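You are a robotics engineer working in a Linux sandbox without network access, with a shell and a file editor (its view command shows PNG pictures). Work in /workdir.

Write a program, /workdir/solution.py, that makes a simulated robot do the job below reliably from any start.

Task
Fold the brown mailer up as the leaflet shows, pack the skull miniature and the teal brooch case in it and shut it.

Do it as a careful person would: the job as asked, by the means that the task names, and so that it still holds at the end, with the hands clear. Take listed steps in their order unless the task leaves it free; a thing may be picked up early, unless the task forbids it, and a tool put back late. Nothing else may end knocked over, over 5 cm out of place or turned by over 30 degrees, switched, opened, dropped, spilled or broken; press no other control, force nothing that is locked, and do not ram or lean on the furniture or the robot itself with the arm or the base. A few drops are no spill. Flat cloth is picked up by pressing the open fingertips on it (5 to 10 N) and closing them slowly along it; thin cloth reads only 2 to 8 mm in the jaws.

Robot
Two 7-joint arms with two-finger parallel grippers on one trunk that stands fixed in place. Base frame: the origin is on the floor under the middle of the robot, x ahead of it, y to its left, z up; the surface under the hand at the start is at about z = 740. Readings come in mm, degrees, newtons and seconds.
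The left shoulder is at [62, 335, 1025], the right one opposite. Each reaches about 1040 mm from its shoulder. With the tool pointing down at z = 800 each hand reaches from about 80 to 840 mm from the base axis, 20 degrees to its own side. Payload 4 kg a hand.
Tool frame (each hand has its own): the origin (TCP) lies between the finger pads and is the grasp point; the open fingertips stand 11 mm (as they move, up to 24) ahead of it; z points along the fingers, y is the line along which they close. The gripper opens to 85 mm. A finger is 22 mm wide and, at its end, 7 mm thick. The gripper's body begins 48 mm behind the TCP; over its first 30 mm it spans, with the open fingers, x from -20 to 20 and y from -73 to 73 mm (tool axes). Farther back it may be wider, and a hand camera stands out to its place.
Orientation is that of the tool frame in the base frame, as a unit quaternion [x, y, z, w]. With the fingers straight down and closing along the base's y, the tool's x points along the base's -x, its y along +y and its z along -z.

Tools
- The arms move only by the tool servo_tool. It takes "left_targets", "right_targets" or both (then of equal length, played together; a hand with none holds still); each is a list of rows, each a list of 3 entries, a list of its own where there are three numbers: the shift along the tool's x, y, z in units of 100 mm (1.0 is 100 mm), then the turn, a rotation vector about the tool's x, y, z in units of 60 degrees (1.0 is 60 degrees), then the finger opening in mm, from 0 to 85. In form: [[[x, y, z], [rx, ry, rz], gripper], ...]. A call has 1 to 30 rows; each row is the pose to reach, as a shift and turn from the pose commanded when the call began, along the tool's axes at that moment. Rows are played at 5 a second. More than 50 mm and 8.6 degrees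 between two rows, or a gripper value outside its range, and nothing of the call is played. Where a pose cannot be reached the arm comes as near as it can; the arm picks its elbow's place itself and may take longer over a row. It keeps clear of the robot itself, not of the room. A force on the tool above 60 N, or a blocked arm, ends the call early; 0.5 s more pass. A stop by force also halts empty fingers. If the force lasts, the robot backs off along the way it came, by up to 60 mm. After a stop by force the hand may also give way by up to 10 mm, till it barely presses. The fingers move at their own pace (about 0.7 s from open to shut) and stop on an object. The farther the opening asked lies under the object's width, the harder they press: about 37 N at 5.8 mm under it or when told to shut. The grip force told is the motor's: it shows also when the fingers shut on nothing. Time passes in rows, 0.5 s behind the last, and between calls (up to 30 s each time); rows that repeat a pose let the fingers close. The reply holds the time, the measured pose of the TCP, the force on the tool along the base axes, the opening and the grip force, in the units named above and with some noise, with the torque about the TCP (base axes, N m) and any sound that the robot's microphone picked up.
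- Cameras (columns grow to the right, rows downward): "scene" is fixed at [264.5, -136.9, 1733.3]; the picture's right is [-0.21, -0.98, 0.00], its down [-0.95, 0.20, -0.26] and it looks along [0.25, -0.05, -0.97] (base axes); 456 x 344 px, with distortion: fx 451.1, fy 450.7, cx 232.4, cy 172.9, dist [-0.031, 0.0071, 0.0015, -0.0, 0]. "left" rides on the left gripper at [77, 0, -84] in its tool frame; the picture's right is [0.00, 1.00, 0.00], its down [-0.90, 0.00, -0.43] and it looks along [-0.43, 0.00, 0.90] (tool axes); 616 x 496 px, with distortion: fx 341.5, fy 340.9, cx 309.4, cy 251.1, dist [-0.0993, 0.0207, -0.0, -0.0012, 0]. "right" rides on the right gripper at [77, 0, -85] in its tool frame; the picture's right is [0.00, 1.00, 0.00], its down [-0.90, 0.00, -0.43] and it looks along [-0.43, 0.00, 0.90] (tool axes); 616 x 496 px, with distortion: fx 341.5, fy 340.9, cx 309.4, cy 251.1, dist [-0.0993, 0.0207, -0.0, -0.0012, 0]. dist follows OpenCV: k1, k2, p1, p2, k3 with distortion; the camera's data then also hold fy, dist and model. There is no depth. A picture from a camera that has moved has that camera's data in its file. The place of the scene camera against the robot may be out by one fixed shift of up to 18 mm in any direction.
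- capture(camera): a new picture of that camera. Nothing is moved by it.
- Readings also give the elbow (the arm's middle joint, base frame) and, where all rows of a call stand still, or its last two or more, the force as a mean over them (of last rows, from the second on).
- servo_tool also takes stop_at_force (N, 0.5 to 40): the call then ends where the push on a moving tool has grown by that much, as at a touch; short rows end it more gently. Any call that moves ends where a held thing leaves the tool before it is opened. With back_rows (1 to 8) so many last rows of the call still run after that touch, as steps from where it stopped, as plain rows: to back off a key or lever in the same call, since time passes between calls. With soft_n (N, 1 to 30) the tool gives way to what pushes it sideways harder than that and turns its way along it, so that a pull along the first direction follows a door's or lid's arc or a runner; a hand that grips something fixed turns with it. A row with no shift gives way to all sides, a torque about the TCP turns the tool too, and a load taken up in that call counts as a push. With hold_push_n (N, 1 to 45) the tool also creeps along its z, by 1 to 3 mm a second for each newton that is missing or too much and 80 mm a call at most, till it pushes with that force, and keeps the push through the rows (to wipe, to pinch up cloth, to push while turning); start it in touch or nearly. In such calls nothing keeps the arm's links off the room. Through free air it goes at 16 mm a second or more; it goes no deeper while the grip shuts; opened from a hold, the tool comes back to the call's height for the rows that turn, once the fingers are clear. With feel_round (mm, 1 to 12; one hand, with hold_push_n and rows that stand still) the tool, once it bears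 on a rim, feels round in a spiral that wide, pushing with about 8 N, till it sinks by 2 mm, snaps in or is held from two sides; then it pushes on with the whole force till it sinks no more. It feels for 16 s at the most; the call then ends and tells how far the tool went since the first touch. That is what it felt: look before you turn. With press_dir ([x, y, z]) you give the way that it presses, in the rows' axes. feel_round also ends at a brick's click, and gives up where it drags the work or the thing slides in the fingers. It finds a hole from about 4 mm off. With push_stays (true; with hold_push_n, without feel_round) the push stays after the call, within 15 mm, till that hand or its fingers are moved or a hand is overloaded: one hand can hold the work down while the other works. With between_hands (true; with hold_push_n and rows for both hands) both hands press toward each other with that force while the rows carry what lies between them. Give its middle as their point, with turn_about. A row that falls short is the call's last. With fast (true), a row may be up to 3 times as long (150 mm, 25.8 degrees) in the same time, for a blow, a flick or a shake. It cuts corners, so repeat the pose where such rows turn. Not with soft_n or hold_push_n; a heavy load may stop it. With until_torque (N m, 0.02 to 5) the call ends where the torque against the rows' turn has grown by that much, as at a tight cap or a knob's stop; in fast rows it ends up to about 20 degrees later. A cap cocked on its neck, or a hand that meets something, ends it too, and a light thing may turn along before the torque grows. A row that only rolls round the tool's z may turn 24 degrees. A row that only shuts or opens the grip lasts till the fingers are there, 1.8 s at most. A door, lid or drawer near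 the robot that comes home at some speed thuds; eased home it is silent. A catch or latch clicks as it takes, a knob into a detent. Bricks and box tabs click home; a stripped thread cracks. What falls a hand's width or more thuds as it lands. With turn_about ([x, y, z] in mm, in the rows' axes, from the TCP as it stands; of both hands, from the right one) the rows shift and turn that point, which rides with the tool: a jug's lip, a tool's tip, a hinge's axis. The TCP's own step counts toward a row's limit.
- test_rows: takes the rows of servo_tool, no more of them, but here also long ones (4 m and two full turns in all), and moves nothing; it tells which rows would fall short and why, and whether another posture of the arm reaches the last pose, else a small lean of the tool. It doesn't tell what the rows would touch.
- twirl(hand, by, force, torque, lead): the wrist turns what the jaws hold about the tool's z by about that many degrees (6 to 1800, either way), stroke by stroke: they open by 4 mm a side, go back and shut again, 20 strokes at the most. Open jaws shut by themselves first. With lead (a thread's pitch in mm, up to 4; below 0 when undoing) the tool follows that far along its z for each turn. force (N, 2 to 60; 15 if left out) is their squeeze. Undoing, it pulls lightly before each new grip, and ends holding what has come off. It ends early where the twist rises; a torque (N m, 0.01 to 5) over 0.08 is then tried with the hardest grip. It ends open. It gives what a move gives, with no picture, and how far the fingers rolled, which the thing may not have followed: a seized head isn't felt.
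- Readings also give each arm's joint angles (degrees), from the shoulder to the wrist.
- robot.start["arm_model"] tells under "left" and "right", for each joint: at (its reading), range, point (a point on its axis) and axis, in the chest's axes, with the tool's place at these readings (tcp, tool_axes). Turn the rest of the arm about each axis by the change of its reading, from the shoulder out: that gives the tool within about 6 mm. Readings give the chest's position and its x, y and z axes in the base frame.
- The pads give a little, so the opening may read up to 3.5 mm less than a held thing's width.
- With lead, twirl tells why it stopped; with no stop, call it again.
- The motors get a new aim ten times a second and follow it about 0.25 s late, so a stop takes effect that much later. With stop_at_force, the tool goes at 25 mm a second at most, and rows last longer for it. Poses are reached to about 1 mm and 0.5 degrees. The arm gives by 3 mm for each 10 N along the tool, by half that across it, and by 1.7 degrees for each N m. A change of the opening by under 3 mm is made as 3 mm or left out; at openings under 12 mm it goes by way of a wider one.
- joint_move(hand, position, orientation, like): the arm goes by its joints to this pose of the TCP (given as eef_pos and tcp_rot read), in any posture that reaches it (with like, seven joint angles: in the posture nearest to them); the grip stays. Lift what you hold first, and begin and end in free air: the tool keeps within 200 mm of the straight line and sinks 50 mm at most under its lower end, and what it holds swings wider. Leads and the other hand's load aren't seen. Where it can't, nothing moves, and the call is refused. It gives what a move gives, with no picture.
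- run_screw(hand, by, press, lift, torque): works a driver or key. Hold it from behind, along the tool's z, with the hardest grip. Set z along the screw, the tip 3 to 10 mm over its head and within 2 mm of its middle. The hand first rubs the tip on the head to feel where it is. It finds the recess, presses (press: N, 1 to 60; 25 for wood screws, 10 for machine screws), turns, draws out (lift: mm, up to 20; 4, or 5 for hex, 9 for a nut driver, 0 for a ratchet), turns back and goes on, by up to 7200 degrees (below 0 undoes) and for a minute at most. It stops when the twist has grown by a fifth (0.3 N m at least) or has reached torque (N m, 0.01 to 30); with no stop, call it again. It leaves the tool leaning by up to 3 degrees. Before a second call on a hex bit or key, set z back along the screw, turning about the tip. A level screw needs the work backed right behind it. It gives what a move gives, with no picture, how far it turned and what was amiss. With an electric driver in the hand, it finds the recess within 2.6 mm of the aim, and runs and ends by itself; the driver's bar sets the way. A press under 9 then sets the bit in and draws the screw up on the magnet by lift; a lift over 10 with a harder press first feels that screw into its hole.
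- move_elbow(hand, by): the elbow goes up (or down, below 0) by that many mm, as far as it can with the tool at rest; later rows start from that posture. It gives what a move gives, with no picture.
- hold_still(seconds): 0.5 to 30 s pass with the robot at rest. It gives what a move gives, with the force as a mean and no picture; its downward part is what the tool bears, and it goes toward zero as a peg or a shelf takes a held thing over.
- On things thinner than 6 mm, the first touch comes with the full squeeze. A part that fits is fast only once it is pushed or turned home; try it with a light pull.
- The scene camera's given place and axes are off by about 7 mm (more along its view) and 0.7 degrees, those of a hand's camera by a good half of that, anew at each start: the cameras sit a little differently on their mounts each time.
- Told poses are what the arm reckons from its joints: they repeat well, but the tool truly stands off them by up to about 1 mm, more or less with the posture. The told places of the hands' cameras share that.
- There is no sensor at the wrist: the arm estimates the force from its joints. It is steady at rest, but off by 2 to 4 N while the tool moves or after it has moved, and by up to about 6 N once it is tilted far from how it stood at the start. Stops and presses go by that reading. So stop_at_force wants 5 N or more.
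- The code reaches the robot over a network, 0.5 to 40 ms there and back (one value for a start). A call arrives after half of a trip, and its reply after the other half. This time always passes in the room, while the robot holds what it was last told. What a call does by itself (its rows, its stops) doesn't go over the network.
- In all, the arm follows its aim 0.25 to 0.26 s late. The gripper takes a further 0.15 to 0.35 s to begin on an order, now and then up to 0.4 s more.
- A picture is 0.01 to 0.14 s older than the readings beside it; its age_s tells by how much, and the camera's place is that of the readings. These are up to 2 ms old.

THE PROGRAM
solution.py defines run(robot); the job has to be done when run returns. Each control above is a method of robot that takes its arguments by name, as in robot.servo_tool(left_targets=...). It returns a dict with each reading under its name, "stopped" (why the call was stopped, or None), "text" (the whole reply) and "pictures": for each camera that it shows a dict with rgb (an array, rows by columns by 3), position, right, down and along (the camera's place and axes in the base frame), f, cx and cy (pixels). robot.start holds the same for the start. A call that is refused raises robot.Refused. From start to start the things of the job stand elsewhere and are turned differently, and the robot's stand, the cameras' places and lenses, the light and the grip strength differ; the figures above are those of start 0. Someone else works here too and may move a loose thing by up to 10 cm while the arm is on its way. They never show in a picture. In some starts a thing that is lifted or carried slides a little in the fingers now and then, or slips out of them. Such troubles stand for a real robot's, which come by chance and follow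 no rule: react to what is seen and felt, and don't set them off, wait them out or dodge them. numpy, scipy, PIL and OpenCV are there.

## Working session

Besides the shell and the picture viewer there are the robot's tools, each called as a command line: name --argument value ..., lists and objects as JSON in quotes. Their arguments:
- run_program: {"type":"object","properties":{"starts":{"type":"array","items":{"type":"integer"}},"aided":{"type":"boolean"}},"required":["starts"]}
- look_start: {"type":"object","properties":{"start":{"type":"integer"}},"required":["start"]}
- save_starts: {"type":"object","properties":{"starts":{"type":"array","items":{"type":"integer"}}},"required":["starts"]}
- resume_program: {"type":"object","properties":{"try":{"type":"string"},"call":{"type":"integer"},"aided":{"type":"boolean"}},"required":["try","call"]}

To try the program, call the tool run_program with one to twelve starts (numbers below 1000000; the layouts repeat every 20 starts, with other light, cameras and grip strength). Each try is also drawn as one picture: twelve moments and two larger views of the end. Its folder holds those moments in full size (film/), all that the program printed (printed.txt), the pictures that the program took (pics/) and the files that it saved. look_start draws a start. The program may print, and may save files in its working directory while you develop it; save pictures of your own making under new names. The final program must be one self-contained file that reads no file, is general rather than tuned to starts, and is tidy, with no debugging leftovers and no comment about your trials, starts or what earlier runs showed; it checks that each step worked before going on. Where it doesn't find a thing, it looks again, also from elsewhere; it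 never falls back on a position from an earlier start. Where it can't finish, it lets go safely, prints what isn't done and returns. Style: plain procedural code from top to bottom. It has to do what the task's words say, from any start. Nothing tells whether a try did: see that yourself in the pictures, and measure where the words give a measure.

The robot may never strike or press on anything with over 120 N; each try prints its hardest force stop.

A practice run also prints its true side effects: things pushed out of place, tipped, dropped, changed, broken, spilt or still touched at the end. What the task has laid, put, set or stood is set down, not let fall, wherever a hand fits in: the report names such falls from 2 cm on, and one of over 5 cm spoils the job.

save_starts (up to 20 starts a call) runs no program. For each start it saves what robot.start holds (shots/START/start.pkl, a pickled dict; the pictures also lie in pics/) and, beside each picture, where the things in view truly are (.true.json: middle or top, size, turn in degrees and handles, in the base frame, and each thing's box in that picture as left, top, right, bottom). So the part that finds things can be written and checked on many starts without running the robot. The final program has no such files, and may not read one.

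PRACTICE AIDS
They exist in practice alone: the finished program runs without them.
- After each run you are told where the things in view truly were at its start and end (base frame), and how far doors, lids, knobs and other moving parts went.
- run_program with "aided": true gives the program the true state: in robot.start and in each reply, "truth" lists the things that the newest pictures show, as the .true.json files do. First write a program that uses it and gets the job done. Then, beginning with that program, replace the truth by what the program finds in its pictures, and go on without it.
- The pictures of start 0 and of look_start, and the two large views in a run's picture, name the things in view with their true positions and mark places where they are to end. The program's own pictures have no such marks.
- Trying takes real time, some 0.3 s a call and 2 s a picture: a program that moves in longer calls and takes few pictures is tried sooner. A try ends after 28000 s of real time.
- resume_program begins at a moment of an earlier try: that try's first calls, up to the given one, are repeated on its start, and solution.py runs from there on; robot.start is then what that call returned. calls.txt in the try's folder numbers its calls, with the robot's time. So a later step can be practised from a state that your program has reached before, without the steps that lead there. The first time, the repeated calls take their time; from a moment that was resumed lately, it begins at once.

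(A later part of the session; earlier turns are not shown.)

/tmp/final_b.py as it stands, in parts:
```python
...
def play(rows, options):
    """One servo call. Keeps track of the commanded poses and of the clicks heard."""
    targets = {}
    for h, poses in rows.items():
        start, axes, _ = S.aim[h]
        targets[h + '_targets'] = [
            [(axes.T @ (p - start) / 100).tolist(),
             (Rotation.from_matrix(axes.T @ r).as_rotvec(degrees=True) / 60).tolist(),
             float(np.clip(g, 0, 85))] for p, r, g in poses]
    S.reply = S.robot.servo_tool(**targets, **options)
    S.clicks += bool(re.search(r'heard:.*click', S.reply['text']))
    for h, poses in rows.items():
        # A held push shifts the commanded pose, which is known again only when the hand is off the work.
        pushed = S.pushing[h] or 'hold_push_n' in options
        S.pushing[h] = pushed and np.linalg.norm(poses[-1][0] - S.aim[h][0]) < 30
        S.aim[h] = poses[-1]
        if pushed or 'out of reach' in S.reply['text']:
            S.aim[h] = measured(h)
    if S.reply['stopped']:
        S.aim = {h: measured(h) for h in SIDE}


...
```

run_program --starts '[11300,12422,13544,14666,15788,16811,17933,18055,19177,20299]' --aided false

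```text
start 11300: the program ran to its end; ended at 644 s after 323 calls; force stops 0; side effects: none; picture: runs/067_start11300/film.png
truly, at the start (base frame, mm): brown mailer middle [529.0, -17.0, 741.0], turned -72.0 degrees; skull miniature middle [589.0, -280.0, 748.0], turned -102.0 degrees; brown mailer inside top [533.0, -15.0, 743.0], turned -72.0 degrees; teal brooch case middle [492.0, -378.0, 748.0], turned -57.0 degrees; brown mailer left front ear middle [422.0, 56.0, 741.0], turned to -0.0 degrees (shut 90.0, open 0.0); brown mailer left outer wall middle [494.0, 90.0, 741.0], turned to -0.0 degrees (shut 90.0, open 0.0); brown mailer left wall top middle [484.0, 121.0, 741.0], turned to -0.0 degrees (shut 90.0, open 0.0); brown mailer front wall middle [453.0, -41.0, 741.0], turned to 0.0 degrees (shut 90.0, open 0.0); brown mailer left inner wall middle [475.0, 151.0, 741.0], turned to -0.0 degrees (shut 90.0, open 0.0); brown mailer left back ear middle [573.0, 105.0, 741.0], turned to 0.0 degrees (shut 90.0, open 0.0); brown mailer back wall middle [606.0, 8.0, 741.0], turned to -0.0 degrees (shut 90.0, open 0.0); brown mailer right front ear middle [486.0, -139.0, 741.0], turned to -0.0 degrees (shut 90.0, open 0.0); brown mailer right outer wall middle [564.0, -124.0, 741.0], turned to -0.0 degrees (shut 90.0, open 0.0); leaflet middle [758.0, -356.0, 873.0], turned -90.0 degrees; brown mailer left lid wing middle [652.0, 121.0, 741.0], turned to 0.0 degrees (shut 90.0, open 0.0); brown mailer lid middle [681.0, 33.0, 741.0], turned to -0.0 degrees (shut 90.0, open 0.0)
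truly, at the end (base frame, mm): brown mailer right wall top middle [511.0, -60.0, 799.0], turned to 91.9 degrees (shut 90.0, open 0.0); brown mailer left wall top middle [516.0, 100.0, 799.0], turned to 92.2 degrees (shut 90.0, open 0.0); brown mailer left lid wing middle [517.0, 89.0, 776.0], turned to 98.5 degrees (shut 90.0, open 0.0); brown mailer right lid wing middle [513.0, -47.0, 777.0], turned to 103.3 degrees (shut 90.0, open 0.0); brown mailer left outer wall middle [516.0, 104.0, 771.0], turned to 89.5 degrees (shut 90.0, open 0.0); brown mailer right outer wall middle [511.0, -63.0, 771.0], turned to 89.5 degrees (shut 90.0, open 0.0); brown mailer right inner wall middle [511.0, -56.0, 771.0], turned to 87.4 degrees (shut 90.0, open 0.0); brown mailer left inner wall middle [516.0, 96.0, 771.0], turned to 87.1 degrees (shut 90.0, open 0.0); brown mailer lid middle [514.0, 20.0, 797.0], turned to 91.4 degrees (shut 90.0, open 0.0); brown mailer back wall middle [564.0, 18.0, 771.0], turned to 91.2 degrees (shut 90.0, open 0.0); brown mailer tuck flap middle [465.0, 22.0, 769.0], turned to 88.1 degrees (shut 90.0, open 0.0); brown mailer front wall middle [462.0, 22.0, 770.0], turned to 89.2 degrees (shut 90.0, open 0.0); press platen middle [598.0, 305.0, 761.0], turned 0.0 degrees; leaflet middle [758.0, -356.0, 873.0], turned -90.0 degrees; yellow painting block middle [500.0, 490.0, 749.0], turned -90.0 degrees
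truly, parts that move: brown mailer left front ear turns from 90 (shut) to 0 (open) degrees: -0 at the start, -68.4 to 171.9 on the way, 89.4 at the end; brown mailer left outer wall turns from 90 (shut) to 0 (open) degrees: -0 at the start, -0 to 90.3 on the way, 89.5 at the end; brown mailer left wall top turns from 90 (shut) to 0 (open) degrees: -0 at the start, -0 to 99.1 on the way, 92.2 at the end; brown mailer front wall turns from 90 (shut) to 0 (open) degrees: 0 at the start, 0 to 158 on the way, 89.2 at the end; brown mailer left inner wall turns from 90 (shut) to 0 (open) degrees: -0 at the start, -0 to 109.4 on the way, 87.1 at the end; brown mailer left back ear turns from 90 (shut) to 0 (open) degrees: 0 at the start, -78.1 to 159.7 on the way, 89.5 at the end; brown mailer back wall turns from 90 (shut) to 0 (open) degrees: -0 at the start, -0 to 163.5 on the way, 91.2 at the end; brown mailer right front ear turns from 90 (shut) to 0 (open) degrees: -0 at the start, -57.1 to 172 on the way, 89.4 at the end
The mailer is folded, packed and shut.

start 12422: the program ran to its end; ended at 635 s after 322 calls; force stops 0; side effects: none; picture: runs/067_start12422/film.png
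truly, at the start (base frame, mm): brown mailer middle [530.0, 126.0, 741.0], turned -93.0 degrees; skull miniature middle [478.0, -167.0, 748.0], turned -86.0 degrees; brown mailer inside top [534.0, 126.0, 743.0], turned -93.0 degrees; teal brooch case middle [535.0, -252.0, 748.0], turned -50.0 degrees; brown mailer front wall middle [450.0, 131.0, 741.0], turned to 0.0 degrees (shut 90.0, open 0.0); brown mailer left outer wall middle [537.0, 238.0, 741.0], turned to -0.0 degrees (shut 90.0, open 0.0); brown mailer back wall middle [611.0, 121.0, 741.0], turned to -0.0 degrees (shut 90.0, open 0.0); brown mailer left front ear middle [457.0, 233.0, 741.0], turned to -0.0 degrees (shut 90.0, open 0.0); brown mailer left wall top middle [539.0, 271.0, 741.0], turned to -0.0 degrees (shut 90.0, open 0.0); brown mailer left back ear middle [615.0, 224.0, 741.0], turned to 0.0 degrees (shut 90.0, open 0.0); brown mailer right outer wall middle [524.0, 14.0, 741.0], turned to -0.0 degrees (shut 90.0, open 0.0); brown mailer left inner wall middle [541.0, 302.0, 741.0], turned to -0.0 degrees (shut 90.0, open 0.0); brown mailer right front ear middle [445.0, 28.0, 741.0], turned to -0.0 degrees (shut 90.0, open 0.0); brown mailer right back ear middle [603.0, 19.0, 741.0], turned to 0.0 degrees (shut 90.0, open 0.0); brown mailer lid middle [689.0, 117.0, 741.0], turned to -0.0 degrees (shut 90.0, open 0.0); brown mailer right wall top middle [522.0, -19.0, 741.0], turned to -0.0 degrees (shut 90.0, open 0.0)
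truly, at the end (base frame, mm): brown mailer left wall top middle [513.0, 167.0, 799.0], turned to 93.8 degrees (shut 90.0, open 0.0); brown mailer right wall top middle [510.0, 7.0, 799.0], turned to 90.6 degrees (shut 90.0, open 0.0); brown mailer left lid wing middle [514.0, 156.0, 776.0], turned to 98.8 degrees (shut 90.0, open 0.0); brown mailer left outer wall middle [513.0, 170.0, 771.0], turned to 89.5 degrees (shut 90.0, open 0.0); brown mailer right lid wing middle [512.0, 20.0, 777.0], turned to 103.3 degrees (shut 90.0, open 0.0); brown mailer right outer wall middle [510.0, 3.0, 771.0], turned to 89.5 degrees (shut 90.0, open 0.0); brown mailer left inner wall middle [513.0, 163.0, 771.0], turned to 85.5 degrees (shut 90.0, open 0.0); brown mailer right inner wall middle [510.0, 10.0, 771.0], turned to 88.7 degrees (shut 90.0, open 0.0); brown mailer left front ear middle [484.0, 167.0, 769.0], turned to 89.4 degrees (shut 90.0, open 0.0); brown mailer lid middle [512.0, 87.0, 797.0], turned to 91.5 degrees (shut 90.0, open 0.0); brown mailer back wall middle [563.0, 86.0, 771.0], turned to 91.1 degrees (shut 90.0, open 0.0); brown mailer tuck flap middle [463.0, 88.0, 769.0], turned to 88.0 degrees (shut 90.0, open 0.0); brown mailer front wall middle [460.0, 88.0, 770.0], turned to 89.3 degrees (shut 90.0, open 0.0); press platen middle [598.0, 405.0, 761.0], turned 0.0 degrees; leaflet middle [783.0, -247.0, 873.0], turned -90.0 degrees; yellow painting block middle [500.0, 590.0, 749.0], turned -90.0 degrees
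truly, parts that move: brown mailer front wall turns from 90 (shut) to 0 (open) degrees: 0 at the start, 0 to 157.3 on the way, 89.3 at the end; brown mailer left outer wall turns from 90 (shut) to 0 (open) degrees: -0 at the start, -0 to 90.3 on the way, 89.5 at the end; brown mailer back wall turns from 90 (shut) to 0 (open) degrees: -0 at the start, -0 to 165 on the way, 91.1 at the end; brown mailer left front ear turns from 90 (shut) to 0 (open) degrees: -0 at the start, -66.1 to 170.5 on the way, 89.4 at the end; brown mailer left wall top turns from 90 (shut) to 0 (open) degrees: -0 at the start, -0 to 99.2 on the way, 93.8 at the end; brown mailer left back ear turns from 90 (shut) to 0 (open) degrees: 0 at the start, -78.8 to 164.5 on the way, 89.5 at the end; brown mailer right outer wall turns from 90 (shut) to 0 (open) degrees: -0 at the start, -0 to 90.4 on the way, 89.5 at the end; brown mailer left inner wall turns from 90 (shut) to 0 (open) degrees: -0 at the start, -0 to 109.6 on the way, 85.5 at the end
The skull miniature slipped from the fingers.
The mailer is folded, packed and shut.

start 13544: the program ran to its end; ended at 641 s after 326 calls; force stops 0; side effects: none; picture: runs/067_start13544/film.png
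truly, at the start (base frame, mm): brown mailer middle [514.0, 47.0, 741.0], turned -98.0 degrees; skull miniature middle [503.0, -239.0, 748.0], turned 139.0 degrees; brown mailer inside top [518.0, 46.0, 743.0], turned -98.0 degrees; teal brooch case middle [616.0, -188.0, 748.0], turned -43.0 degrees; brown mailer left outer wall middle [529.0, 158.0, 741.0], turned to -0.0 degrees (shut 90.0, open 0.0); brown mailer left back ear middle [606.0, 138.0, 741.0], turned to 0.0 degrees (shut 90.0, open 0.0); brown mailer left wall top middle [534.0, 190.0, 741.0], turned to -0.0 degrees (shut 90.0, open 0.0); brown mailer back wall middle [594.0, 36.0, 741.0], turned to -0.0 degrees (shut 90.0, open 0.0); brown mailer left front ear middle [450.0, 159.0, 741.0], turned to -0.0 degrees (shut 90.0, open 0.0); brown mailer front wall middle [435.0, 58.0, 741.0], turned to 0.0 degrees (shut 90.0, open 0.0); brown mailer left inner wall middle [538.0, 222.0, 741.0], turned to -0.0 degrees (shut 90.0, open 0.0); brown mailer right inner wall middle [490.0, -128.0, 741.0], turned to -0.0 degrees (shut 90.0, open 0.0); brown mailer left lid wing middle [685.0, 117.0, 741.0], turned to 0.0 degrees (shut 90.0, open 0.0); brown mailer lid middle [672.0, 25.0, 741.0], turned to -0.0 degrees (shut 90.0, open 0.0); brown mailer right wall top middle [494.0, -97.0, 741.0], turned to -0.0 degrees (shut 90.0, open 0.0); brown mailer right outer wall middle [499.0, -65.0, 741.0], turned to -0.0 degrees (shut 90.0, open 0.0)
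truly, at the end (base frame, mm): brown mailer left wall top middle [513.0, 145.0, 799.0], turned to 93.8 degrees (shut 90.0, open 0.0); brown mailer right wall top middle [509.0, -15.0, 799.0], turned to 93.0 degrees (shut 90.0, open 0.0); brown mailer left lid wing middle [514.0, 134.0, 777.0], turned to 99.0 degrees (shut 90.0, open 0.0); brown mailer right lid wing middle [510.0, -2.0, 777.0], turned to 103.3 degrees (shut 90.0, open 0.0); brown mailer left outer wall middle [513.0, 149.0, 771.0], turned to 89.5 degrees (shut 90.0, open 0.0); brown mailer right outer wall middle [509.0, -18.0, 771.0], turned to 89.5 degrees (shut 90.0, open 0.0); brown mailer left inner wall middle [513.0, 141.0, 771.0], turned to 85.4 degrees (shut 90.0, open 0.0); brown mailer right inner wall middle [509.0, -11.0, 771.0], turned to 86.3 degrees (shut 90.0, open 0.0); brown mailer lid middle [511.0, 65.0, 798.0], turned to 91.0 degrees (shut 90.0, open 0.0); brown mailer back wall middle [562.0, 64.0, 771.0], turned to 91.2 degrees (shut 90.0, open 0.0); brown mailer tuck flap middle [462.0, 66.0, 770.0], turned to 88.5 degrees (shut 90.0, open 0.0); brown mailer front wall middle [459.0, 67.0, 770.0], turned to 89.2 degrees (shut 90.0, open 0.0); press platen middle [598.0, 355.0, 761.0], turned 0.0 degrees; leaflet middle [788.0, -298.0, 873.0], turned -90.0 degrees; yellow painting block middle [500.0, 540.0, 749.0], turned -90.0 degrees
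truly, parts that move: brown mailer left outer wall turns from 90 (shut) to 0 (open) degrees: -0 at the start, -0 to 90.3 on the way, 89.5 at the end; brown mailer left back ear turns from 90 (shut) to 0 (open) degrees: 0 at the start, -78.1 to 163.3 on the way, 89.5 at the end; brown mailer left wall top turns from 90 (shut) to 0 (open) degrees: -0 at the start, -0 to 99.2 on the way, 93.8 at the end; brown mailer back wall turns from 90 (shut) to 0 (open) degrees: -0 at the start, -0 to 163.5 on the way, 91.2 at the end; brown mailer left front ear turns from 90 (shut) to 0 (open) degrees: -0 at the start, -67 to 171.9 on the way, 89.4 at the end; brown mailer front wall turns from 90 (shut) to 0 (open) degrees: 0 at the start, 0 to 157.6 on the way, 89.2 at the end; brown mailer left inner wall turns from 90 (shut) to 0 (open) degrees: -0 at the start, -0 to 108 on the way, 85.4 at the end; brown mailer right inner wall turns from 90 (shut) to 0 (open) degrees: -0 at the start, -0 to 108.9 on the way, 86.3 at the end
The mailer is folded, packed and shut.

start 14666: the program ran to its end; ended at 528 s after 254 calls; force stops 0; side effects: none; picture: runs/067_start14666/film.png
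truly, at the start (base frame, mm): brown mailer middle [514.0, -21.0, 741.0], turned -78.0 degrees; skull miniature middle [500.0, -289.0, 748.0], turned 171.0 degrees; brown mailer inside top [518.0, -20.0, 743.0], turned -78.0 degrees; teal brooch case middle [468.0, -408.0, 748.0], turned 24.0 degrees; brown mailer left back ear middle [570.0, 95.0, 741.0], turned to 0.0 degrees (shut 90.0, open 0.0); brown mailer left outer wall middle [491.0, 89.0, 741.0], turned to -0.0 degrees (shut 90.0, open 0.0); brown mailer back wall middle [593.0, -5.0, 741.0], turned to -0.0 degrees (shut 90.0, open 0.0); brown mailer left wall top middle [484.0, 121.0, 741.0], turned to -0.0 degrees (shut 90.0, open 0.0); brown mailer left inner wall middle [478.0, 152.0, 741.0], turned to -0.0 degrees (shut 90.0, open 0.0); brown mailer left lid wing middle [651.0, 102.0, 741.0], turned to 0.0 degrees (shut 90.0, open 0.0); brown mailer left front ear middle [415.0, 63.0, 741.0], turned to -0.0 degrees (shut 90.0, open 0.0); brown mailer lid middle [670.0, 11.0, 741.0], turned to -0.0 degrees (shut 90.0, open 0.0); brown mailer front wall middle [435.0, -37.0, 741.0], turned to 0.0 degrees (shut 90.0, open 0.0); brown mailer right back ear middle [612.0, -105.0, 741.0], turned to 0.0 degrees (shut 90.0, open 0.0); brown mailer right outer wall middle [536.0, -131.0, 741.0], turned to -0.0 degrees (shut 90.0, open 0.0); brown mailer right inner wall middle [549.0, -194.0, 741.0], turned to -0.0 degrees (shut 90.0, open 0.0)
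truly, at the end (base frame, mm): brown mailer middle [516.0, -33.0, 741.0], turned -90.0 degrees; skull miniature middle [585.0, -379.0, 748.0], turned 90.0 degrees; brown mailer inside top [520.0, -33.0, 743.0], turned -90.0 degrees; teal brooch case middle [468.0, -408.0, 748.0], turned 24.0 degrees; brown mailer right lid wing middle [571.0, -126.0, 850.0], turned to 1.2 degrees (shut 90.0, open 0.0); brown mailer left lid wing middle [570.0, 60.0, 850.0], turned to 1.1 degrees (shut 90.0, open 0.0); brown mailer tuck flap middle [573.0, -33.0, 924.0], turned to -0.0 degrees (shut 90.0, open 0.0); brown mailer right front ear middle [487.0, -115.0, 769.0], turned to 86.3 degrees (shut 90.0, open 0.0); brown mailer left inner wall middle [515.0, 143.0, 743.0], turned to 0.0 degrees (shut 90.0, open 0.0); brown mailer left front ear middle [486.0, 47.0, 769.0], turned to 87.7 degrees (shut 90.0, open 0.0); brown mailer lid middle [571.0, -33.0, 849.0], turned to 0.8 degrees (shut 90.0, open 0.0); brown mailer left wall top middle [515.0, 111.0, 742.0], turned to 0.1 degrees (shut 90.0, open 0.0); brown mailer right inner wall middle [517.0, -210.0, 742.0], turned to 0.3 degrees (shut 90.0, open 0.0); brown mailer right back ear middle [546.0, -115.0, 770.0], turned to 84.2 degrees (shut 90.0, open 0.0); brown mailer right wall top middle [517.0, -178.0, 742.0], turned to -0.3 degrees (shut 90.0, open 0.0); brown mailer left back ear middle [546.0, 50.0, 770.0], turned to 80.4 degrees (shut 90.0, open 0.0)
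truly, parts that move: brown mailer left back ear turns from 90 (shut) to 0 (open) degrees: 0 at the start, -77.3 to 160.4 on the way, 80.4 at the end; brown mailer left outer wall turns from 90 (shut) to 0 (open) degrees: -0 at the start, -0 to 0.7 on the way, 0.6 at the end; brown mailer back wall turns from 90 (shut) to 0 (open) degrees: -0 at the start, -0 to 163.4 on the way, 87.7 at the end; brown mailer left wall top turns from 90 (shut) to 0 (open) degrees: -0 at the start, -0 to 0.2 on the way, 0.1 at the end; brown mailer left inner wall turns from 90 (shut) to 0 (open) degrees: -0 at the start, -0 to 0.1 on the way, 0 at the end; brown mailer left lid wing turns from 90 (shut) to 0 (open) degrees: 0 at the start, 0 to 1.4 on the way, 1.1 at the end; brown mailer left front ear turns from 90 (shut) to 0 (open) degrees: -0 at the start, -69 to 172 on the way, 87.7 at the end; brown mailer lid turns from 90 (shut) to 0 (open) degrees: -0 at the start, -0 to 2.4 on the way, 0.8 at the end
Once more: lock the right side.
Once more: lock the right side.
Not done: lock the right side, lock the left side, pack the teal brooch case, pack the skull miniature, bend the flaps of the lid, shut the lid.

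start 15788: the program ran to its end; ended at 628 s after 326 calls; force stops 0; side effects: none; picture: runs/067_start15788/film.png
truly, at the start (base frame, mm): brown mailer middle [519.0, 53.0, 741.0], turned -72.0 degrees; skull miniature middle [582.0, -351.0, 748.0], turned -111.0 degrees; brown mailer inside top [523.0, 54.0, 743.0], turned -72.0 degrees; teal brooch case middle [615.0, -235.0, 748.0], turned -103.0 degrees; leaflet middle [778.0, -307.0, 873.0], turned -93.0 degrees; brown mailer right inner wall middle [574.0, -115.0, 741.0], turned to -0.0 degrees (shut 90.0, open 0.0); brown mailer right wall top middle [564.0, -85.0, 741.0], turned to -0.0 degrees (shut 90.0, open 0.0); brown mailer left front ear middle [412.0, 125.0, 741.0], turned to -0.0 degrees (shut 90.0, open 0.0); brown mailer left outer wall middle [484.0, 160.0, 741.0], turned to -0.0 degrees (shut 90.0, open 0.0); brown mailer right front ear middle [476.0, -69.0, 741.0], turned to -0.0 degrees (shut 90.0, open 0.0); brown mailer left wall top middle [474.0, 190.0, 741.0], turned to -0.0 degrees (shut 90.0, open 0.0); brown mailer right outer wall middle [554.0, -54.0, 741.0], turned to -0.0 degrees (shut 90.0, open 0.0); brown mailer left inner wall middle [464.0, 220.0, 741.0], turned to -0.0 degrees (shut 90.0, open 0.0); brown mailer front wall middle [443.0, 28.0, 741.0], turned to 0.0 degrees (shut 90.0, open 0.0); brown mailer left back ear middle [562.0, 175.0, 741.0], turned to 0.0 degrees (shut 90.0, open 0.0); brown mailer right back ear middle [626.0, -20.0, 741.0], turned to 0.0 degrees (shut 90.0, open 0.0)
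truly, at the end (base frame, mm): brown mailer middle [511.0, 71.0, 741.0], turned -92.0 degrees; brown mailer left wall top middle [514.0, 152.0, 799.0], turned to 93.7 degrees (shut 90.0, open 0.0); brown mailer right wall top middle [509.0, -9.0, 800.0], turned to 89.9 degrees (shut 90.0, open 0.0); brown mailer left lid wing middle [515.0, 140.0, 776.0], turned to 99.8 degrees (shut 90.0, open 0.0); brown mailer left outer wall middle [514.0, 155.0, 771.0], turned to 89.5 degrees (shut 90.0, open 0.0); brown mailer left inner wall middle [514.0, 148.0, 771.0], turned to 85.6 degrees (shut 90.0, open 0.0); brown mailer right lid wing middle [510.0, 4.0, 777.0], turned to 103.3 degrees (shut 90.0, open 0.0); brown mailer right outer wall middle [508.0, -12.0, 771.0], turned to 89.5 degrees (shut 90.0, open 0.0); brown mailer right inner wall middle [509.0, -5.0, 771.0], turned to 89.4 degrees (shut 90.0, open 0.0); brown mailer lid middle [512.0, 71.0, 797.0], turned to 91.3 degrees (shut 90.0, open 0.0); brown mailer back wall middle [562.0, 70.0, 771.0], turned to 91.3 degrees (shut 90.0, open 0.0); brown mailer tuck flap middle [463.0, 73.0, 769.0], turned to 88.2 degrees (shut 90.0, open 0.0); brown mailer front wall middle [460.0, 73.0, 770.0], turned to 89.1 degrees (shut 90.0, open 0.0); press platen middle [598.0, 355.0, 761.0], turned 0.0 degrees; leaflet middle [778.0, -307.0, 873.0], turned -93.0 degrees; yellow painting block middle [500.0, 540.0, 749.0], turned -90.0 degrees
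truly, parts that move: brown mailer right inner wall turns from 90 (shut) to 0 (open) degrees: -0 at the start, -0 to 109.4 on the way, 89.4 at the end; brown mailer right wall top turns from 90 (shut) to 0 (open) degrees: -0 at the start, -0.6 to 99 on the way, 89.9 at the end; brown mailer left front ear turns from 90 (shut) to 0 (open) degrees: -0 at the start, -66.8 to 171.9 on the way, 89.4 at the end; brown mailer left outer wall turns from 90 (shut) to 0 (open) degrees: -0 at the start, -0 to 90.3 on the way, 89.5 at the end; brown mailer right front ear turns from 90 (shut) to 0 (open) degrees: -0 at the start, -55.6 to 172 on the way, 89.4 at the end; brown mailer left wall top turns from 90 (shut) to 0 (open) degrees: -0 at the start, -0 to 99 on the way, 93.7 at the end; brown mailer right outer wall turns from 90 (shut) to 0 (open) degrees: -0 at the start, -0.1 to 90.4 on the way, 89.5 at the end; brown mailer left inner wall turns from 90 (shut) to 0 (open) degrees: -0 at the start, -0 to 109.1 on the way, 85.6 at the end
The mailer is folded, packed and shut.

start 16811: the program ran to its end; ended at 636 s after 317 calls; force stops 0; side effects: none; picture: runs/067_start16811/film.png
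truly, at the start (base frame, mm): brown mailer middle [534.0, 82.0, 741.0], turned -112.0 degrees; skull miniature middle [486.0, -250.0, 748.0], turned -107.0 degrees; brown mailer inside top [538.0, 81.0, 743.0], turned -112.0 degrees; teal brooch case middle [557.0, -138.0, 748.0], turned 98.0 degrees; brown mailer right inner wall middle [469.0, -81.0, 741.0], turned to -0.0 degrees (shut 90.0, open 0.0); brown mailer front wall middle [460.0, 112.0, 741.0], turned to 0.0 degrees (shut 90.0, open 0.0); brown mailer right wall top middle [480.0, -52.0, 741.0], turned to -0.0 degrees (shut 90.0, open 0.0); brown mailer left front ear middle [499.0, 207.0, 741.0], turned to -0.0 degrees (shut 90.0, open 0.0); brown mailer right front ear middle [423.0, 17.0, 741.0], turned to -0.0 degrees (shut 90.0, open 0.0); brown mailer right outer wall middle [492.0, -22.0, 741.0], turned to -0.0 degrees (shut 90.0, open 0.0); brown mailer left outer wall middle [576.0, 187.0, 741.0], turned to -0.0 degrees (shut 90.0, open 0.0); brown mailer right back ear middle [570.0, -42.0, 741.0], turned to 0.0 degrees (shut 90.0, open 0.0); brown mailer left wall top middle [588.0, 217.0, 741.0], turned to -0.0 degrees (shut 90.0, open 0.0); brown mailer back wall middle [609.0, 52.0, 741.0], turned to -0.0 degrees (shut 90.0, open 0.0); brown mailer left inner wall middle [599.0, 246.0, 741.0], turned to -0.0 degrees (shut 90.0, open 0.0); brown mailer left back ear middle [645.0, 148.0, 741.0], turned to 0.0 degrees (shut 90.0, open 0.0)
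truly, at the end (base frame, mm): brown mailer middle [509.0, 68.0, 741.0], turned -91.0 degrees; brown mailer left wall top middle [511.0, 148.0, 799.0], turned to 93.9 degrees (shut 90.0, open 0.0); brown mailer right wall top middle [508.0, -13.0, 799.0], turned to 90.9 degrees (shut 90.0, open 0.0); brown mailer left lid wing middle [512.0, 136.0, 777.0], turned to 99.0 degrees (shut 90.0, open 0.0); brown mailer right lid wing middle [509.0, 1.0, 777.0], turned to 103.3 degrees (shut 90.0, open 0.0); brown mailer left outer wall middle [511.0, 151.0, 771.0], turned to 89.5 degrees (shut 90.0, open 0.0); brown mailer right outer wall middle [508.0, -16.0, 771.0], turned to 89.5 degrees (shut 90.0, open 0.0); brown mailer left inner wall middle [511.0, 144.0, 771.0], turned to 85.4 degrees (shut 90.0, open 0.0); brown mailer right inner wall middle [508.0, -9.0, 771.0], turned to 88.4 degrees (shut 90.0, open 0.0); brown mailer lid middle [510.0, 68.0, 798.0], turned to 91.0 degrees (shut 90.0, open 0.0); brown mailer back wall middle [560.0, 67.0, 771.0], turned to 91.1 degrees (shut 90.0, open 0.0); brown mailer tuck flap middle [461.0, 69.0, 770.0], turned to 88.5 degrees (shut 90.0, open 0.0); brown mailer front wall middle [458.0, 69.0, 770.0], turned to 89.2 degrees (shut 90.0, open 0.0); press platen middle [598.0, 355.0, 761.0], turned 0.0 degrees; leaflet middle [781.0, -304.0, 873.0], turned -87.0 degrees; yellow painting block middle [500.0, 540.0, 749.0], turned -90.0 degrees
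truly, parts that move: brown mailer right inner wall turns from 90 (shut) to 0 (open) degrees: -0 at the start, -0 to 108.6 on the way, 88.4 at the end; brown mailer front wall turns from 90 (shut) to 0 (open) degrees: 0 at the start, 0 to 157 on the way, 89.2 at the end; brown mailer right wall top turns from 90 (shut) to 0 (open) degrees: -0 at the start, -0.4 to 99 on the way, 90.9 at the end; brown mailer left front ear turns from 90 (shut) to 0 (open) degrees: -0 at the start, -65.2 to 172 on the way, 89.4 at the end; brown mailer right front ear turns from 90 (shut) to 0 (open) degrees: -0 at the start, -55.1 to 172 on the way, 89.4 at the end; brown mailer right outer wall turns from 90 (shut) to 0 (open) degrees: -0 at the start, -0 to 90.5 on the way, 89.5 at the end; brown mailer left outer wall turns from 90 (shut) to 0 (open) degrees: -0 at the start, -0 to 90.3 on the way, 89.5 at the end; brown mailer right back ear turns from 90 (shut) to 0 (open) degrees: 0 at the start, -78.8 to 161.3 on the way, 89.4 at the end
The mailer is folded, packed and shut.

start 17933: the program ran to its end; ended at 629 s after 309 calls; force stops 0; side effects: none; picture: runs/067_start17933/film.png
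truly, at the start (base frame, mm): brown mailer middle [561.0, 29.0, 741.0], turned -60.0 degrees; skull miniature middle [514.0, -322.0, 748.0], turned -105.0 degrees; brown mailer inside top [565.0, 31.0, 743.0], turned -60.0 degrees; teal brooch case middle [615.0, -260.0, 748.0], turned 86.0 degrees; brown mailer left outer wall middle [504.0, 126.0, 741.0], turned to -0.0 degrees (shut 90.0, open 0.0); brown mailer left wall top middle [488.0, 154.0, 741.0], turned to -0.0 degrees (shut 90.0, open 0.0); brown mailer left back ear middle [578.0, 157.0, 741.0], turned to 0.0 degrees (shut 90.0, open 0.0); brown mailer left front ear middle [441.0, 77.0, 741.0], turned to -0.0 degrees (shut 90.0, open 0.0); brown mailer back wall middle [631.0, 70.0, 741.0], turned to -0.0 degrees (shut 90.0, open 0.0); brown mailer left inner wall middle [472.0, 181.0, 741.0], turned to -0.0 degrees (shut 90.0, open 0.0); brown mailer front wall middle [492.0, -12.0, 741.0], turned to 0.0 degrees (shut 90.0, open 0.0); leaflet middle [802.0, -325.0, 873.0], turned -90.0 degrees; brown mailer left lid wing middle [652.0, 190.0, 741.0], turned to 0.0 degrees (shut 90.0, open 0.0); brown mailer lid middle [699.0, 110.0, 741.0], turned to -0.0 degrees (shut 90.0, open 0.0); brown mailer right outer wall middle [618.0, -68.0, 741.0], turned to -0.0 degrees (shut 90.0, open 0.0); brown mailer right back ear middle [681.0, -19.0, 741.0], turned to 0.0 degrees (shut 90.0, open 0.0)
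truly, at the end (base frame, mm): brown mailer middle [512.0, 72.0, 741.0], turned -91.0 degrees; brown mailer left wall top middle [513.0, 153.0, 799.0], turned to 93.9 degrees (shut 90.0, open 0.0); brown mailer right wall top middle [510.0, -8.0, 800.0], turned to 89.9 degrees (shut 90.0, open 0.0); brown mailer left lid wing middle [514.0, 141.0, 776.0], turned to 98.9 degrees (shut 90.0, open 0.0); brown mailer left outer wall middle [513.0, 156.0, 771.0], turned to 89.5 degrees (shut 90.0, open 0.0); brown mailer left inner wall middle [513.0, 149.0, 771.0], turned to 85.4 degrees (shut 90.0, open 0.0); brown mailer right lid wing middle [512.0, 5.0, 777.0], turned to 103.3 degrees (shut 90.0, open 0.0); brown mailer right outer wall middle [510.0, -11.0, 771.0], turned to 89.5 degrees (shut 90.0, open 0.0); brown mailer right inner wall middle [510.0, -4.0, 771.0], turned to 89.3 degrees (shut 90.0, open 0.0); brown mailer left front ear middle [484.0, 153.0, 769.0], turned to 89.4 degrees (shut 90.0, open 0.0); brown mailer lid middle [512.0, 72.0, 797.0], turned to 91.5 degrees (shut 90.0, open 0.0); brown mailer back wall middle [563.0, 71.0, 771.0], turned to 91.1 degrees (shut 90.0, open 0.0); brown mailer tuck flap middle [463.0, 73.0, 769.0], turned to 88.1 degrees (shut 90.0, open 0.0); brown mailer front wall middle [460.0, 73.0, 770.0], turned to 89.2 degrees (shut 90.0, open 0.0); press platen middle [598.0, 355.0, 761.0], turned 0.0 degrees; yellow painting block middle [500.0, 540.0, 749.0], turned -90.0 degrees
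truly, parts that move: brown mailer left outer wall turns from 90 (shut) to 0 (open) degrees: -0 at the start, -0 to 90.3 on the way, 89.5 at the end; brown mailer left wall top turns from 90 (shut) to 0 (open) degrees: -0 at the start, -0 to 99.2 on the way, 93.9 at the end; brown mailer left back ear turns from 90 (shut) to 0 (open) degrees: 0 at the start, -78.8 to 163.1 on the way, 89.5 at the end; brown mailer left front ear turns from 90 (shut) to 0 (open) degrees: -0 at the start, -66.3 to 170.9 on the way, 89.4 at the end; brown mailer back wall turns from 90 (shut) to 0 (open) degrees: -0 at the start, -0 to 164.9 on the way, 91.1 at the end; brown mailer left inner wall turns from 90 (shut) to 0 (open) degrees: -0 at the start, -0 to 108.4 on the way, 85.4 at the end; brown mailer front wall turns from 90 (shut) to 0 (open) degrees: 0 at the start, 0 to 157.4 on the way, 89.2 at the end; brown mailer left lid wing turns from 90 (shut) to 0 (open) degrees: 0 at the start, 0 to 172 on the way, 98.9 at the end
The fingers missed the skull miniature.
Once more: pack the skull miniature.
The mailer is folded, packed and shut.

start 18055: the program ran to its end; ended at 657 s after 320 calls; force stops 0; side effects: none; picture: runs/067_start18055/film.png
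truly, at the start (base frame, mm): brown mailer middle [591.0, 65.0, 741.0], turned -80.0 degrees; skull miniature middle [518.0, -284.0, 748.0], turned -144.0 degrees; brown mailer inside top [595.0, 65.0, 743.0], turned -80.0 degrees; teal brooch case middle [501.0, -115.0, 748.0], turned -95.0 degrees; leaflet middle [802.0, -325.0, 873.0], turned -90.0 degrees; brown mailer left front ear middle [495.0, 152.0, 741.0], turned to -0.0 degrees (shut 90.0, open 0.0); brown mailer right inner wall middle [622.0, -109.0, 741.0], turned to -0.0 degrees (shut 90.0, open 0.0); brown mailer right wall top middle [616.0, -78.0, 741.0], turned to -0.0 degrees (shut 90.0, open 0.0); brown mailer left wall top middle [565.0, 207.0, 741.0], turned to -0.0 degrees (shut 90.0, open 0.0); brown mailer left outer wall middle [571.0, 176.0, 741.0], turned to -0.0 degrees (shut 90.0, open 0.0); brown mailer left inner wall middle [559.0, 238.0, 741.0], turned to -0.0 degrees (shut 90.0, open 0.0); brown mailer front wall middle [512.0, 51.0, 741.0], turned to 0.0 degrees (shut 90.0, open 0.0); brown mailer right front ear middle [531.0, -50.0, 741.0], turned to -0.0 degrees (shut 90.0, open 0.0); brown mailer right outer wall middle [610.0, -46.0, 741.0], turned to -0.0 degrees (shut 90.0, open 0.0); brown mailer left back ear middle [650.0, 180.0, 741.0], turned to 0.0 degrees (shut 90.0, open 0.0); press platen middle [598.0, 355.0, 761.0], turned 0.0 degrees
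truly, at the end (base frame, mm): brown mailer left wall top middle [512.0, 155.0, 800.0], turned to 90.4 degrees (shut 90.0, open 0.0); brown mailer right wall top middle [508.0, -6.0, 799.0], turned to 91.1 degrees (shut 90.0, open 0.0); brown mailer left lid wing middle [512.0, 143.0, 776.0], turned to 99.7 degrees (shut 90.0, open 0.0); brown mailer right lid wing middle [509.0, 7.0, 777.0], turned to 103.3 degrees (shut 90.0, open 0.0); brown mailer left outer wall middle [512.0, 158.0, 771.0], turned to 89.5 degrees (shut 90.0, open 0.0); brown mailer right outer wall middle [508.0, -9.0, 771.0], turned to 89.5 degrees (shut 90.0, open 0.0); brown mailer left inner wall middle [511.0, 151.0, 771.0], turned to 88.8 degrees (shut 90.0, open 0.0); brown mailer right inner wall middle [508.0, -2.0, 771.0], turned to 88.2 degrees (shut 90.0, open 0.0); brown mailer lid middle [510.0, 75.0, 797.0], turned to 91.4 degrees (shut 90.0, open 0.0); brown mailer back wall middle [561.0, 74.0, 771.0], turned to 91.2 degrees (shut 90.0, open 0.0); brown mailer tuck flap middle [461.0, 76.0, 769.0], turned to 88.1 degrees (shut 90.0, open 0.0); brown mailer front wall middle [458.0, 76.0, 770.0], turned to 89.2 degrees (shut 90.0, open 0.0); press platen middle [598.0, 355.0, 761.0], turned 0.0 degrees; yellow painting block middle [500.0, 540.0, 749.0], turned -90.0 degrees; leaflet middle [802.0, -325.0, 873.0], turned -90.0 degrees
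truly, parts that move: brown mailer left front ear turns from 90 (shut) to 0 (open) degrees: -0 at the start, -65.4 to 170.9 on the way, 89.4 at the end; brown mailer right inner wall turns from 90 (shut) to 0 (open) degrees: -0 at the start, -0 to 108.4 on the way, 88.2 at the end; brown mailer right wall top turns from 90 (shut) to 0 (open) degrees: -0 at the start, -0.5 to 99.1 on the way, 91.1 at the end; brown mailer left wall top turns from 90 (shut) to 0 (open) degrees: -0 at the start, -0 to 99.3 on the way, 90.4 at the end; brown mailer left outer wall turns from 90 (shut) to 0 (open) degrees: -0 at the start, -0 to 90.3 on the way, 89.5 at the end; brown mailer left inner wall turns from 90 (shut) to 0 (open) degrees: -0 at the start, -0 to 108.7 on the way, 88.8 at the end; brown mailer front wall turns from 90 (shut) to 0 (open) degrees: 0 at the start, 0 to 157.1 on the way, 89.2 at the end; brown mailer right front ear turns from 90 (shut) to 0 (open) degrees: -0 at the start, -55.4 to 172 on the way, 89.4 at the end
The mailer is folded, packed and shut.

start 19177: the program ran to its end; ended at 630 s after 322 calls; force stops 0; side effects: none; picture: runs/067_start19177/film.png
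truly, at the start (base frame, mm): brown mailer middle [524.0, 87.0, 741.0], turned -83.0 degrees; skull miniature middle [492.0, -180.0, 748.0], turned -111.0 degrees; brown mailer inside top [528.0, 88.0, 743.0], turned -83.0 degrees; teal brooch case middle [635.0, -248.0, 748.0], turned -77.0 degrees; brown mailer front wall middle [444.0, 77.0, 741.0], turned to 0.0 degrees (shut 90.0, open 0.0); brown mailer left front ear middle [432.0, 178.0, 741.0], turned to -0.0 degrees (shut 90.0, open 0.0); brown mailer left outer wall middle [509.0, 199.0, 741.0], turned to -0.0 degrees (shut 90.0, open 0.0); brown mailer left wall top middle [505.0, 231.0, 741.0], turned to -0.0 degrees (shut 90.0, open 0.0); brown mailer right front ear middle [458.0, -25.0, 741.0], turned to -0.0 degrees (shut 90.0, open 0.0); brown mailer right inner wall middle [546.0, -88.0, 741.0], turned to -0.0 degrees (shut 90.0, open 0.0); brown mailer left inner wall middle [501.0, 262.0, 741.0], turned to -0.0 degrees (shut 90.0, open 0.0); brown mailer back wall middle [604.0, 97.0, 741.0], turned to -0.0 degrees (shut 90.0, open 0.0); brown mailer left back ear middle [589.0, 199.0, 741.0], turned to 0.0 degrees (shut 90.0, open 0.0); brown mailer right outer wall middle [538.0, -24.0, 741.0], turned to -0.0 degrees (shut 90.0, open 0.0); brown mailer right wall top middle [542.0, -57.0, 741.0], turned to -0.0 degrees (shut 90.0, open 0.0); brown mailer right back ear middle [615.0, -4.0, 741.0], turned to 0.0 degrees (shut 90.0, open 0.0)
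truly, at the end (base frame, mm): brown mailer left wall top middle [516.0, 148.0, 800.0], turned to 90.0 degrees (shut 90.0, open 0.0); brown mailer right wall top middle [510.0, -12.0, 799.0], turned to 93.8 degrees (shut 90.0, open 0.0); brown mailer right lid wing middle [512.0, 1.0, 777.0], turned to 103.3 degrees (shut 90.0, open 0.0); brown mailer left lid wing middle [517.0, 136.0, 776.0], turned to 99.5 degrees (shut 90.0, open 0.0); brown mailer right outer wall middle [510.0, -16.0, 771.0], turned to 89.5 degrees (shut 90.0, open 0.0); brown mailer left outer wall middle [516.0, 151.0, 771.0], turned to 89.5 degrees (shut 90.0, open 0.0); brown mailer left inner wall middle [516.0, 144.0, 771.0], turned to 89.3 degrees (shut 90.0, open 0.0); brown mailer right inner wall middle [510.0, -8.0, 771.0], turned to 85.5 degrees (shut 90.0, open 0.0); brown mailer left front ear middle [487.0, 149.0, 769.0], turned to 89.4 degrees (shut 90.0, open 0.0); brown mailer lid middle [514.0, 68.0, 797.0], turned to 91.4 degrees (shut 90.0, open 0.0); brown mailer back wall middle [564.0, 66.0, 771.0], turned to 91.2 degrees (shut 90.0, open 0.0); brown mailer tuck flap middle [464.0, 70.0, 769.0], turned to 88.1 degrees (shut 90.0, open 0.0); brown mailer front wall middle [461.0, 70.0, 770.0], turned to 89.2 degrees (shut 90.0, open 0.0); press platen middle [598.0, 355.0, 761.0], turned 0.0 degrees; leaflet middle [802.0, -325.0, 873.0], turned -90.0 degrees; yellow painting block middle [500.0, 540.0, 749.0], turned -90.0 degrees
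truly, parts that move: brown mailer front wall turns from 90 (shut) to 0 (open) degrees: 0 at the start, 0 to 158 on the way, 89.2 at the end; brown mailer left front ear turns from 90 (shut) to 0 (open) degrees: -0 at the start, -68.3 to 170.9 on the way, 89.4 at the end; brown mailer left outer wall turns from 90 (shut) to 0 (open) degrees: -0 at the start, -0 to 90.3 on the way, 89.5 at the end; brown mailer left wall top turns from 90 (shut) to 0 (open) degrees: -0 at the start, -0 to 99 on the way, 90 at the end; brown mailer right front ear turns from 90 (shut) to 0 (open) degrees: -0 at the start, -56.7 to 172 on the way, 89.4 at the end; brown mailer right inner wall turns from 90 (shut) to 0 (open) degrees: -0 at the start, -0 to 110 on the way, 85.5 at the end; brown mailer left inner wall turns from 90 (shut) to 0 (open) degrees: -0 at the start, -0 to 110 on the way, 89.3 at the end; brown mailer back wall turns from 90 (shut) to 0 (open) degrees: -0 at the start, -0 to 163.7 on the way, 91.2 at the end
The fingers missed the skull miniature.
Once more: pack the skull miniature.
The mailer is folded, packed and shut.

start 20299: the program ran to its end; ended at 612 s after 303 calls; force stops 0; side effects: none; picture: runs/067_start20299/film.png
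truly, at the start (base frame, mm): brown mailer middle [501.0, 57.0, 741.0], turned -88.0 degrees; skull miniature middle [529.0, -359.0, 748.0], turned -44.0 degrees; brown mailer inside top [505.0, 57.0, 743.0], turned -88.0 degrees; teal brooch case middle [606.0, -151.0, 748.0], turned -180.0 degrees; brown mailer front wall middle [421.0, 55.0, 741.0], turned to -0.0 degrees (shut 90.0, open 0.0); brown mailer left front ear middle [419.0, 157.0, 741.0], turned to -0.0 degrees (shut 90.0, open 0.0); leaflet middle [771.0, -329.0, 873.0], turned -86.0 degrees; brown mailer left outer wall middle [498.0, 169.0, 741.0], turned to -0.0 degrees (shut 90.0, open 0.0); brown mailer right inner wall middle [505.0, -119.0, 741.0], turned to -0.0 degrees (shut 90.0, open 0.0); brown mailer left wall top middle [497.0, 202.0, 741.0], turned to -0.0 degrees (shut 90.0, open 0.0); brown mailer back wall middle [581.0, 59.0, 741.0], turned to -0.0 degrees (shut 90.0, open 0.0); brown mailer right front ear middle [424.0, -48.0, 741.0], turned to -0.0 degrees (shut 90.0, open 0.0); brown mailer right outer wall middle [504.0, -56.0, 741.0], turned to -0.0 degrees (shut 90.0, open 0.0); brown mailer left back ear middle [577.0, 161.0, 741.0], turned to 0.0 degrees (shut 90.0, open 0.0); brown mailer right wall top middle [505.0, -88.0, 741.0], turned to -0.0 degrees (shut 90.0, open 0.0); brown mailer left inner wall middle [496.0, 233.0, 741.0], turned to -0.0 degrees (shut 90.0, open 0.0)
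truly, at the end (base frame, mm): brown mailer middle [513.0, 68.0, 741.0], turned -90.0 degrees; brown mailer left wall top middle [513.0, 149.0, 799.0], turned to 93.6 degrees (shut 90.0, open 0.0); brown mailer right wall top middle [513.0, -12.0, 800.0], turned to 89.7 degrees (shut 90.0, open 0.0); brown mailer left lid wing middle [514.0, 137.0, 776.0], turned to 98.2 degrees (shut 90.0, open 0.0); brown mailer left outer wall middle [513.0, 152.0, 771.0], turned to 89.5 degrees (shut 90.0, open 0.0); brown mailer right lid wing middle [514.0, 1.0, 777.0], turned to 103.3 degrees (shut 90.0, open 0.0); brown mailer left inner wall middle [513.0, 145.0, 771.0], turned to 85.7 degrees (shut 90.0, open 0.0); brown mailer right outer wall middle [513.0, -15.0, 771.0], turned to 89.5 degrees (shut 90.0, open 0.0); brown mailer right inner wall middle [513.0, -8.0, 771.0], turned to 89.6 degrees (shut 90.0, open 0.0); brown mailer lid middle [513.0, 68.0, 797.0], turned to 91.4 degrees (shut 90.0, open 0.0); brown mailer back wall middle [564.0, 68.0, 771.0], turned to 91.3 degrees (shut 90.0, open 0.0); brown mailer tuck flap middle [464.0, 69.0, 769.0], turned to 88.2 degrees (shut 90.0, open 0.0); brown mailer front wall middle [461.0, 69.0, 770.0], turned to 89.2 degrees (shut 90.0, open 0.0); press platen middle [598.0, 355.0, 761.0], turned 0.0 degrees; leaflet middle [771.0, -329.0, 873.0], turned -86.0 degrees; yellow painting block middle [500.0, 540.0, 749.0], turned -90.0 degrees
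truly, parts that move: brown mailer front wall turns from 90 (shut) to 0 (open) degrees: -0 at the start, -0 to 157.7 on the way, 89.2 at the end; brown mailer left front ear turns from 90 (shut) to 0 (open) degrees: -0 at the start, -67.3 to 171.4 on the way, 89.4 at the end; brown mailer left outer wall turns from 90 (shut) to 0 (open) degrees: -0 at the start, -0 to 90.3 on the way, 89.5 at the end; brown mailer right inner wall turns from 90 (shut) to 0 (open) degrees: -0 at the start, -0 to 104.4 on the way, 89.6 at the end; brown mailer left wall top turns from 90 (shut) to 0 (open) degrees: -0 at the start, -0 to 99.2 on the way, 93.6 at the end; brown mailer back wall turns from 90 (shut) to 0 (open) degrees: -0 at the start, -0 to 164.9 on the way, 91.3 at the end; brown mailer right front ear turns from 90 (shut) to 0 (open) degrees: -0 at the start, -55.7 to 172 on the way, 89.4 at the end; brown mailer right outer wall turns from 90 (shut) to 0 (open) degrees: -0 at the start, -0 to 90.4 on the way, 89.5 at the end
The mailer is folded, packed and shut.
```

```bash
cd /workdir; cmp solution.py /tmp/final_b.py && echo same; cat runs/067_start14666/printed.txt; ls runs/067_start14666/pics/*.png | xargs -n1 basename | tr '\n' ' '; echo; sed -n '150,254p' runs/067_start14666/calls.txt | tr '\n' ';' | sed 's/servo_tool/sv/g; s/ s / /g'
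```

```text
same
Once more: lock the right side.
Once more: lock the right side.
Not done: lock the right side, lock the left side, pack the teal brooch case, pack the skull miniature, bend the flaps of the lid, shut the lid.
000_left.png 000_right.png 000_scene.png 004_left.png 006_left.png 009_left.png 011_left.png 013_left.png 022_right.png 024_right.png 027_right.png 029_right.png 031_right.png 034_right.png 036_right.png 041_right.png 043_right.png 056_right.png 058_right.png 077_left.png 091_left.png 122_left.png 132_left.png 158_right.png 160_left.png 170_left.png 184_left.png 188_right.png 190_right.png 191_left.png 194_right.png 211_right.png 219_right.png 245_right.png 267_right.png 290_right.png 
150 317.7 sv;151 317.7 capture;152 320.1 sv;153 322.6 sv;154 326.2 sv;155 326.2 capture;156 327.8 sv;157 327.8 capture;158 329.1 capture;159 331.4 sv;160 331.4 capture;161 333.0 sv;162 336.0 joint_move;163 339.0 joint_move;164 341.9 joint_move;165 344.1 sv;166 345.2 sv;167 346.5 sv;168 348.8 sv;169 351.3 sv;170 357.6 sv;171 360.6 sv;172 366.1 sv;173 368.7 sv;174 370.4 sv;175 370.4 capture;176 373.0 sv;177 375.8 joint_move;178 378.3 sv;179 379.6 sv;180 381.8 sv;181 384.3 sv;182 386.6 sv;183 386.6 capture;184 389.6 sv;185 390.9 sv;186 392.0 sv;187 392.9 sv;188 397.0 sv;189 402.3 sv;190 405.4 sv;191 407.5 sv;192 408.6 sv;193 411.8 sv;194 414.1 sv;195 415.2 sv;196 418.3 sv;197 420.2 sv;198 421.3 sv;199 423.3 sv;200 424.2 sv;201 426.7 sv;202 428.3 sv;203 430.9 sv;204 433.2 joint_move;205 434.3 sv;206 434.3 capture;207 437.5 sv;208 438.8 sv;209 439.9 sv;210 440.6 sv;211 444.1 sv;212 449.0 sv;213 452.1 sv;214 454.2 sv;215 455.3 sv;216 458.4 sv;217 460.8 sv;218 461.9 sv;219 465.0 sv;220 466.9 sv;221 468.0 sv;222 470.0 sv;223 470.9 sv;224 473.4 sv;225 474.9 sv;226 476.8 sv;227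 476.8 capture;228 479.9 sv;229 481.2 sv;230 482.3 sv;231 483.0 sv;232 486.5 sv;233 491.4 sv;234 494.5 sv;235 496.6 sv;236 497.7 sv;237 500.8 sv;238 503.1 sv;239 504.3 sv;240 507.4 sv;241 509.3 sv;242 510.4 sv;243 512.4 sv;244 513.3 sv;245 515.8 sv;246 517.1 sv;247 519.1 sv;248 519.1 capture;249 521.6 sv;250 523.0 sv;251 524.9 sv;252 525.8 sv;253 527.1 sv;254 528.2 sv;
```

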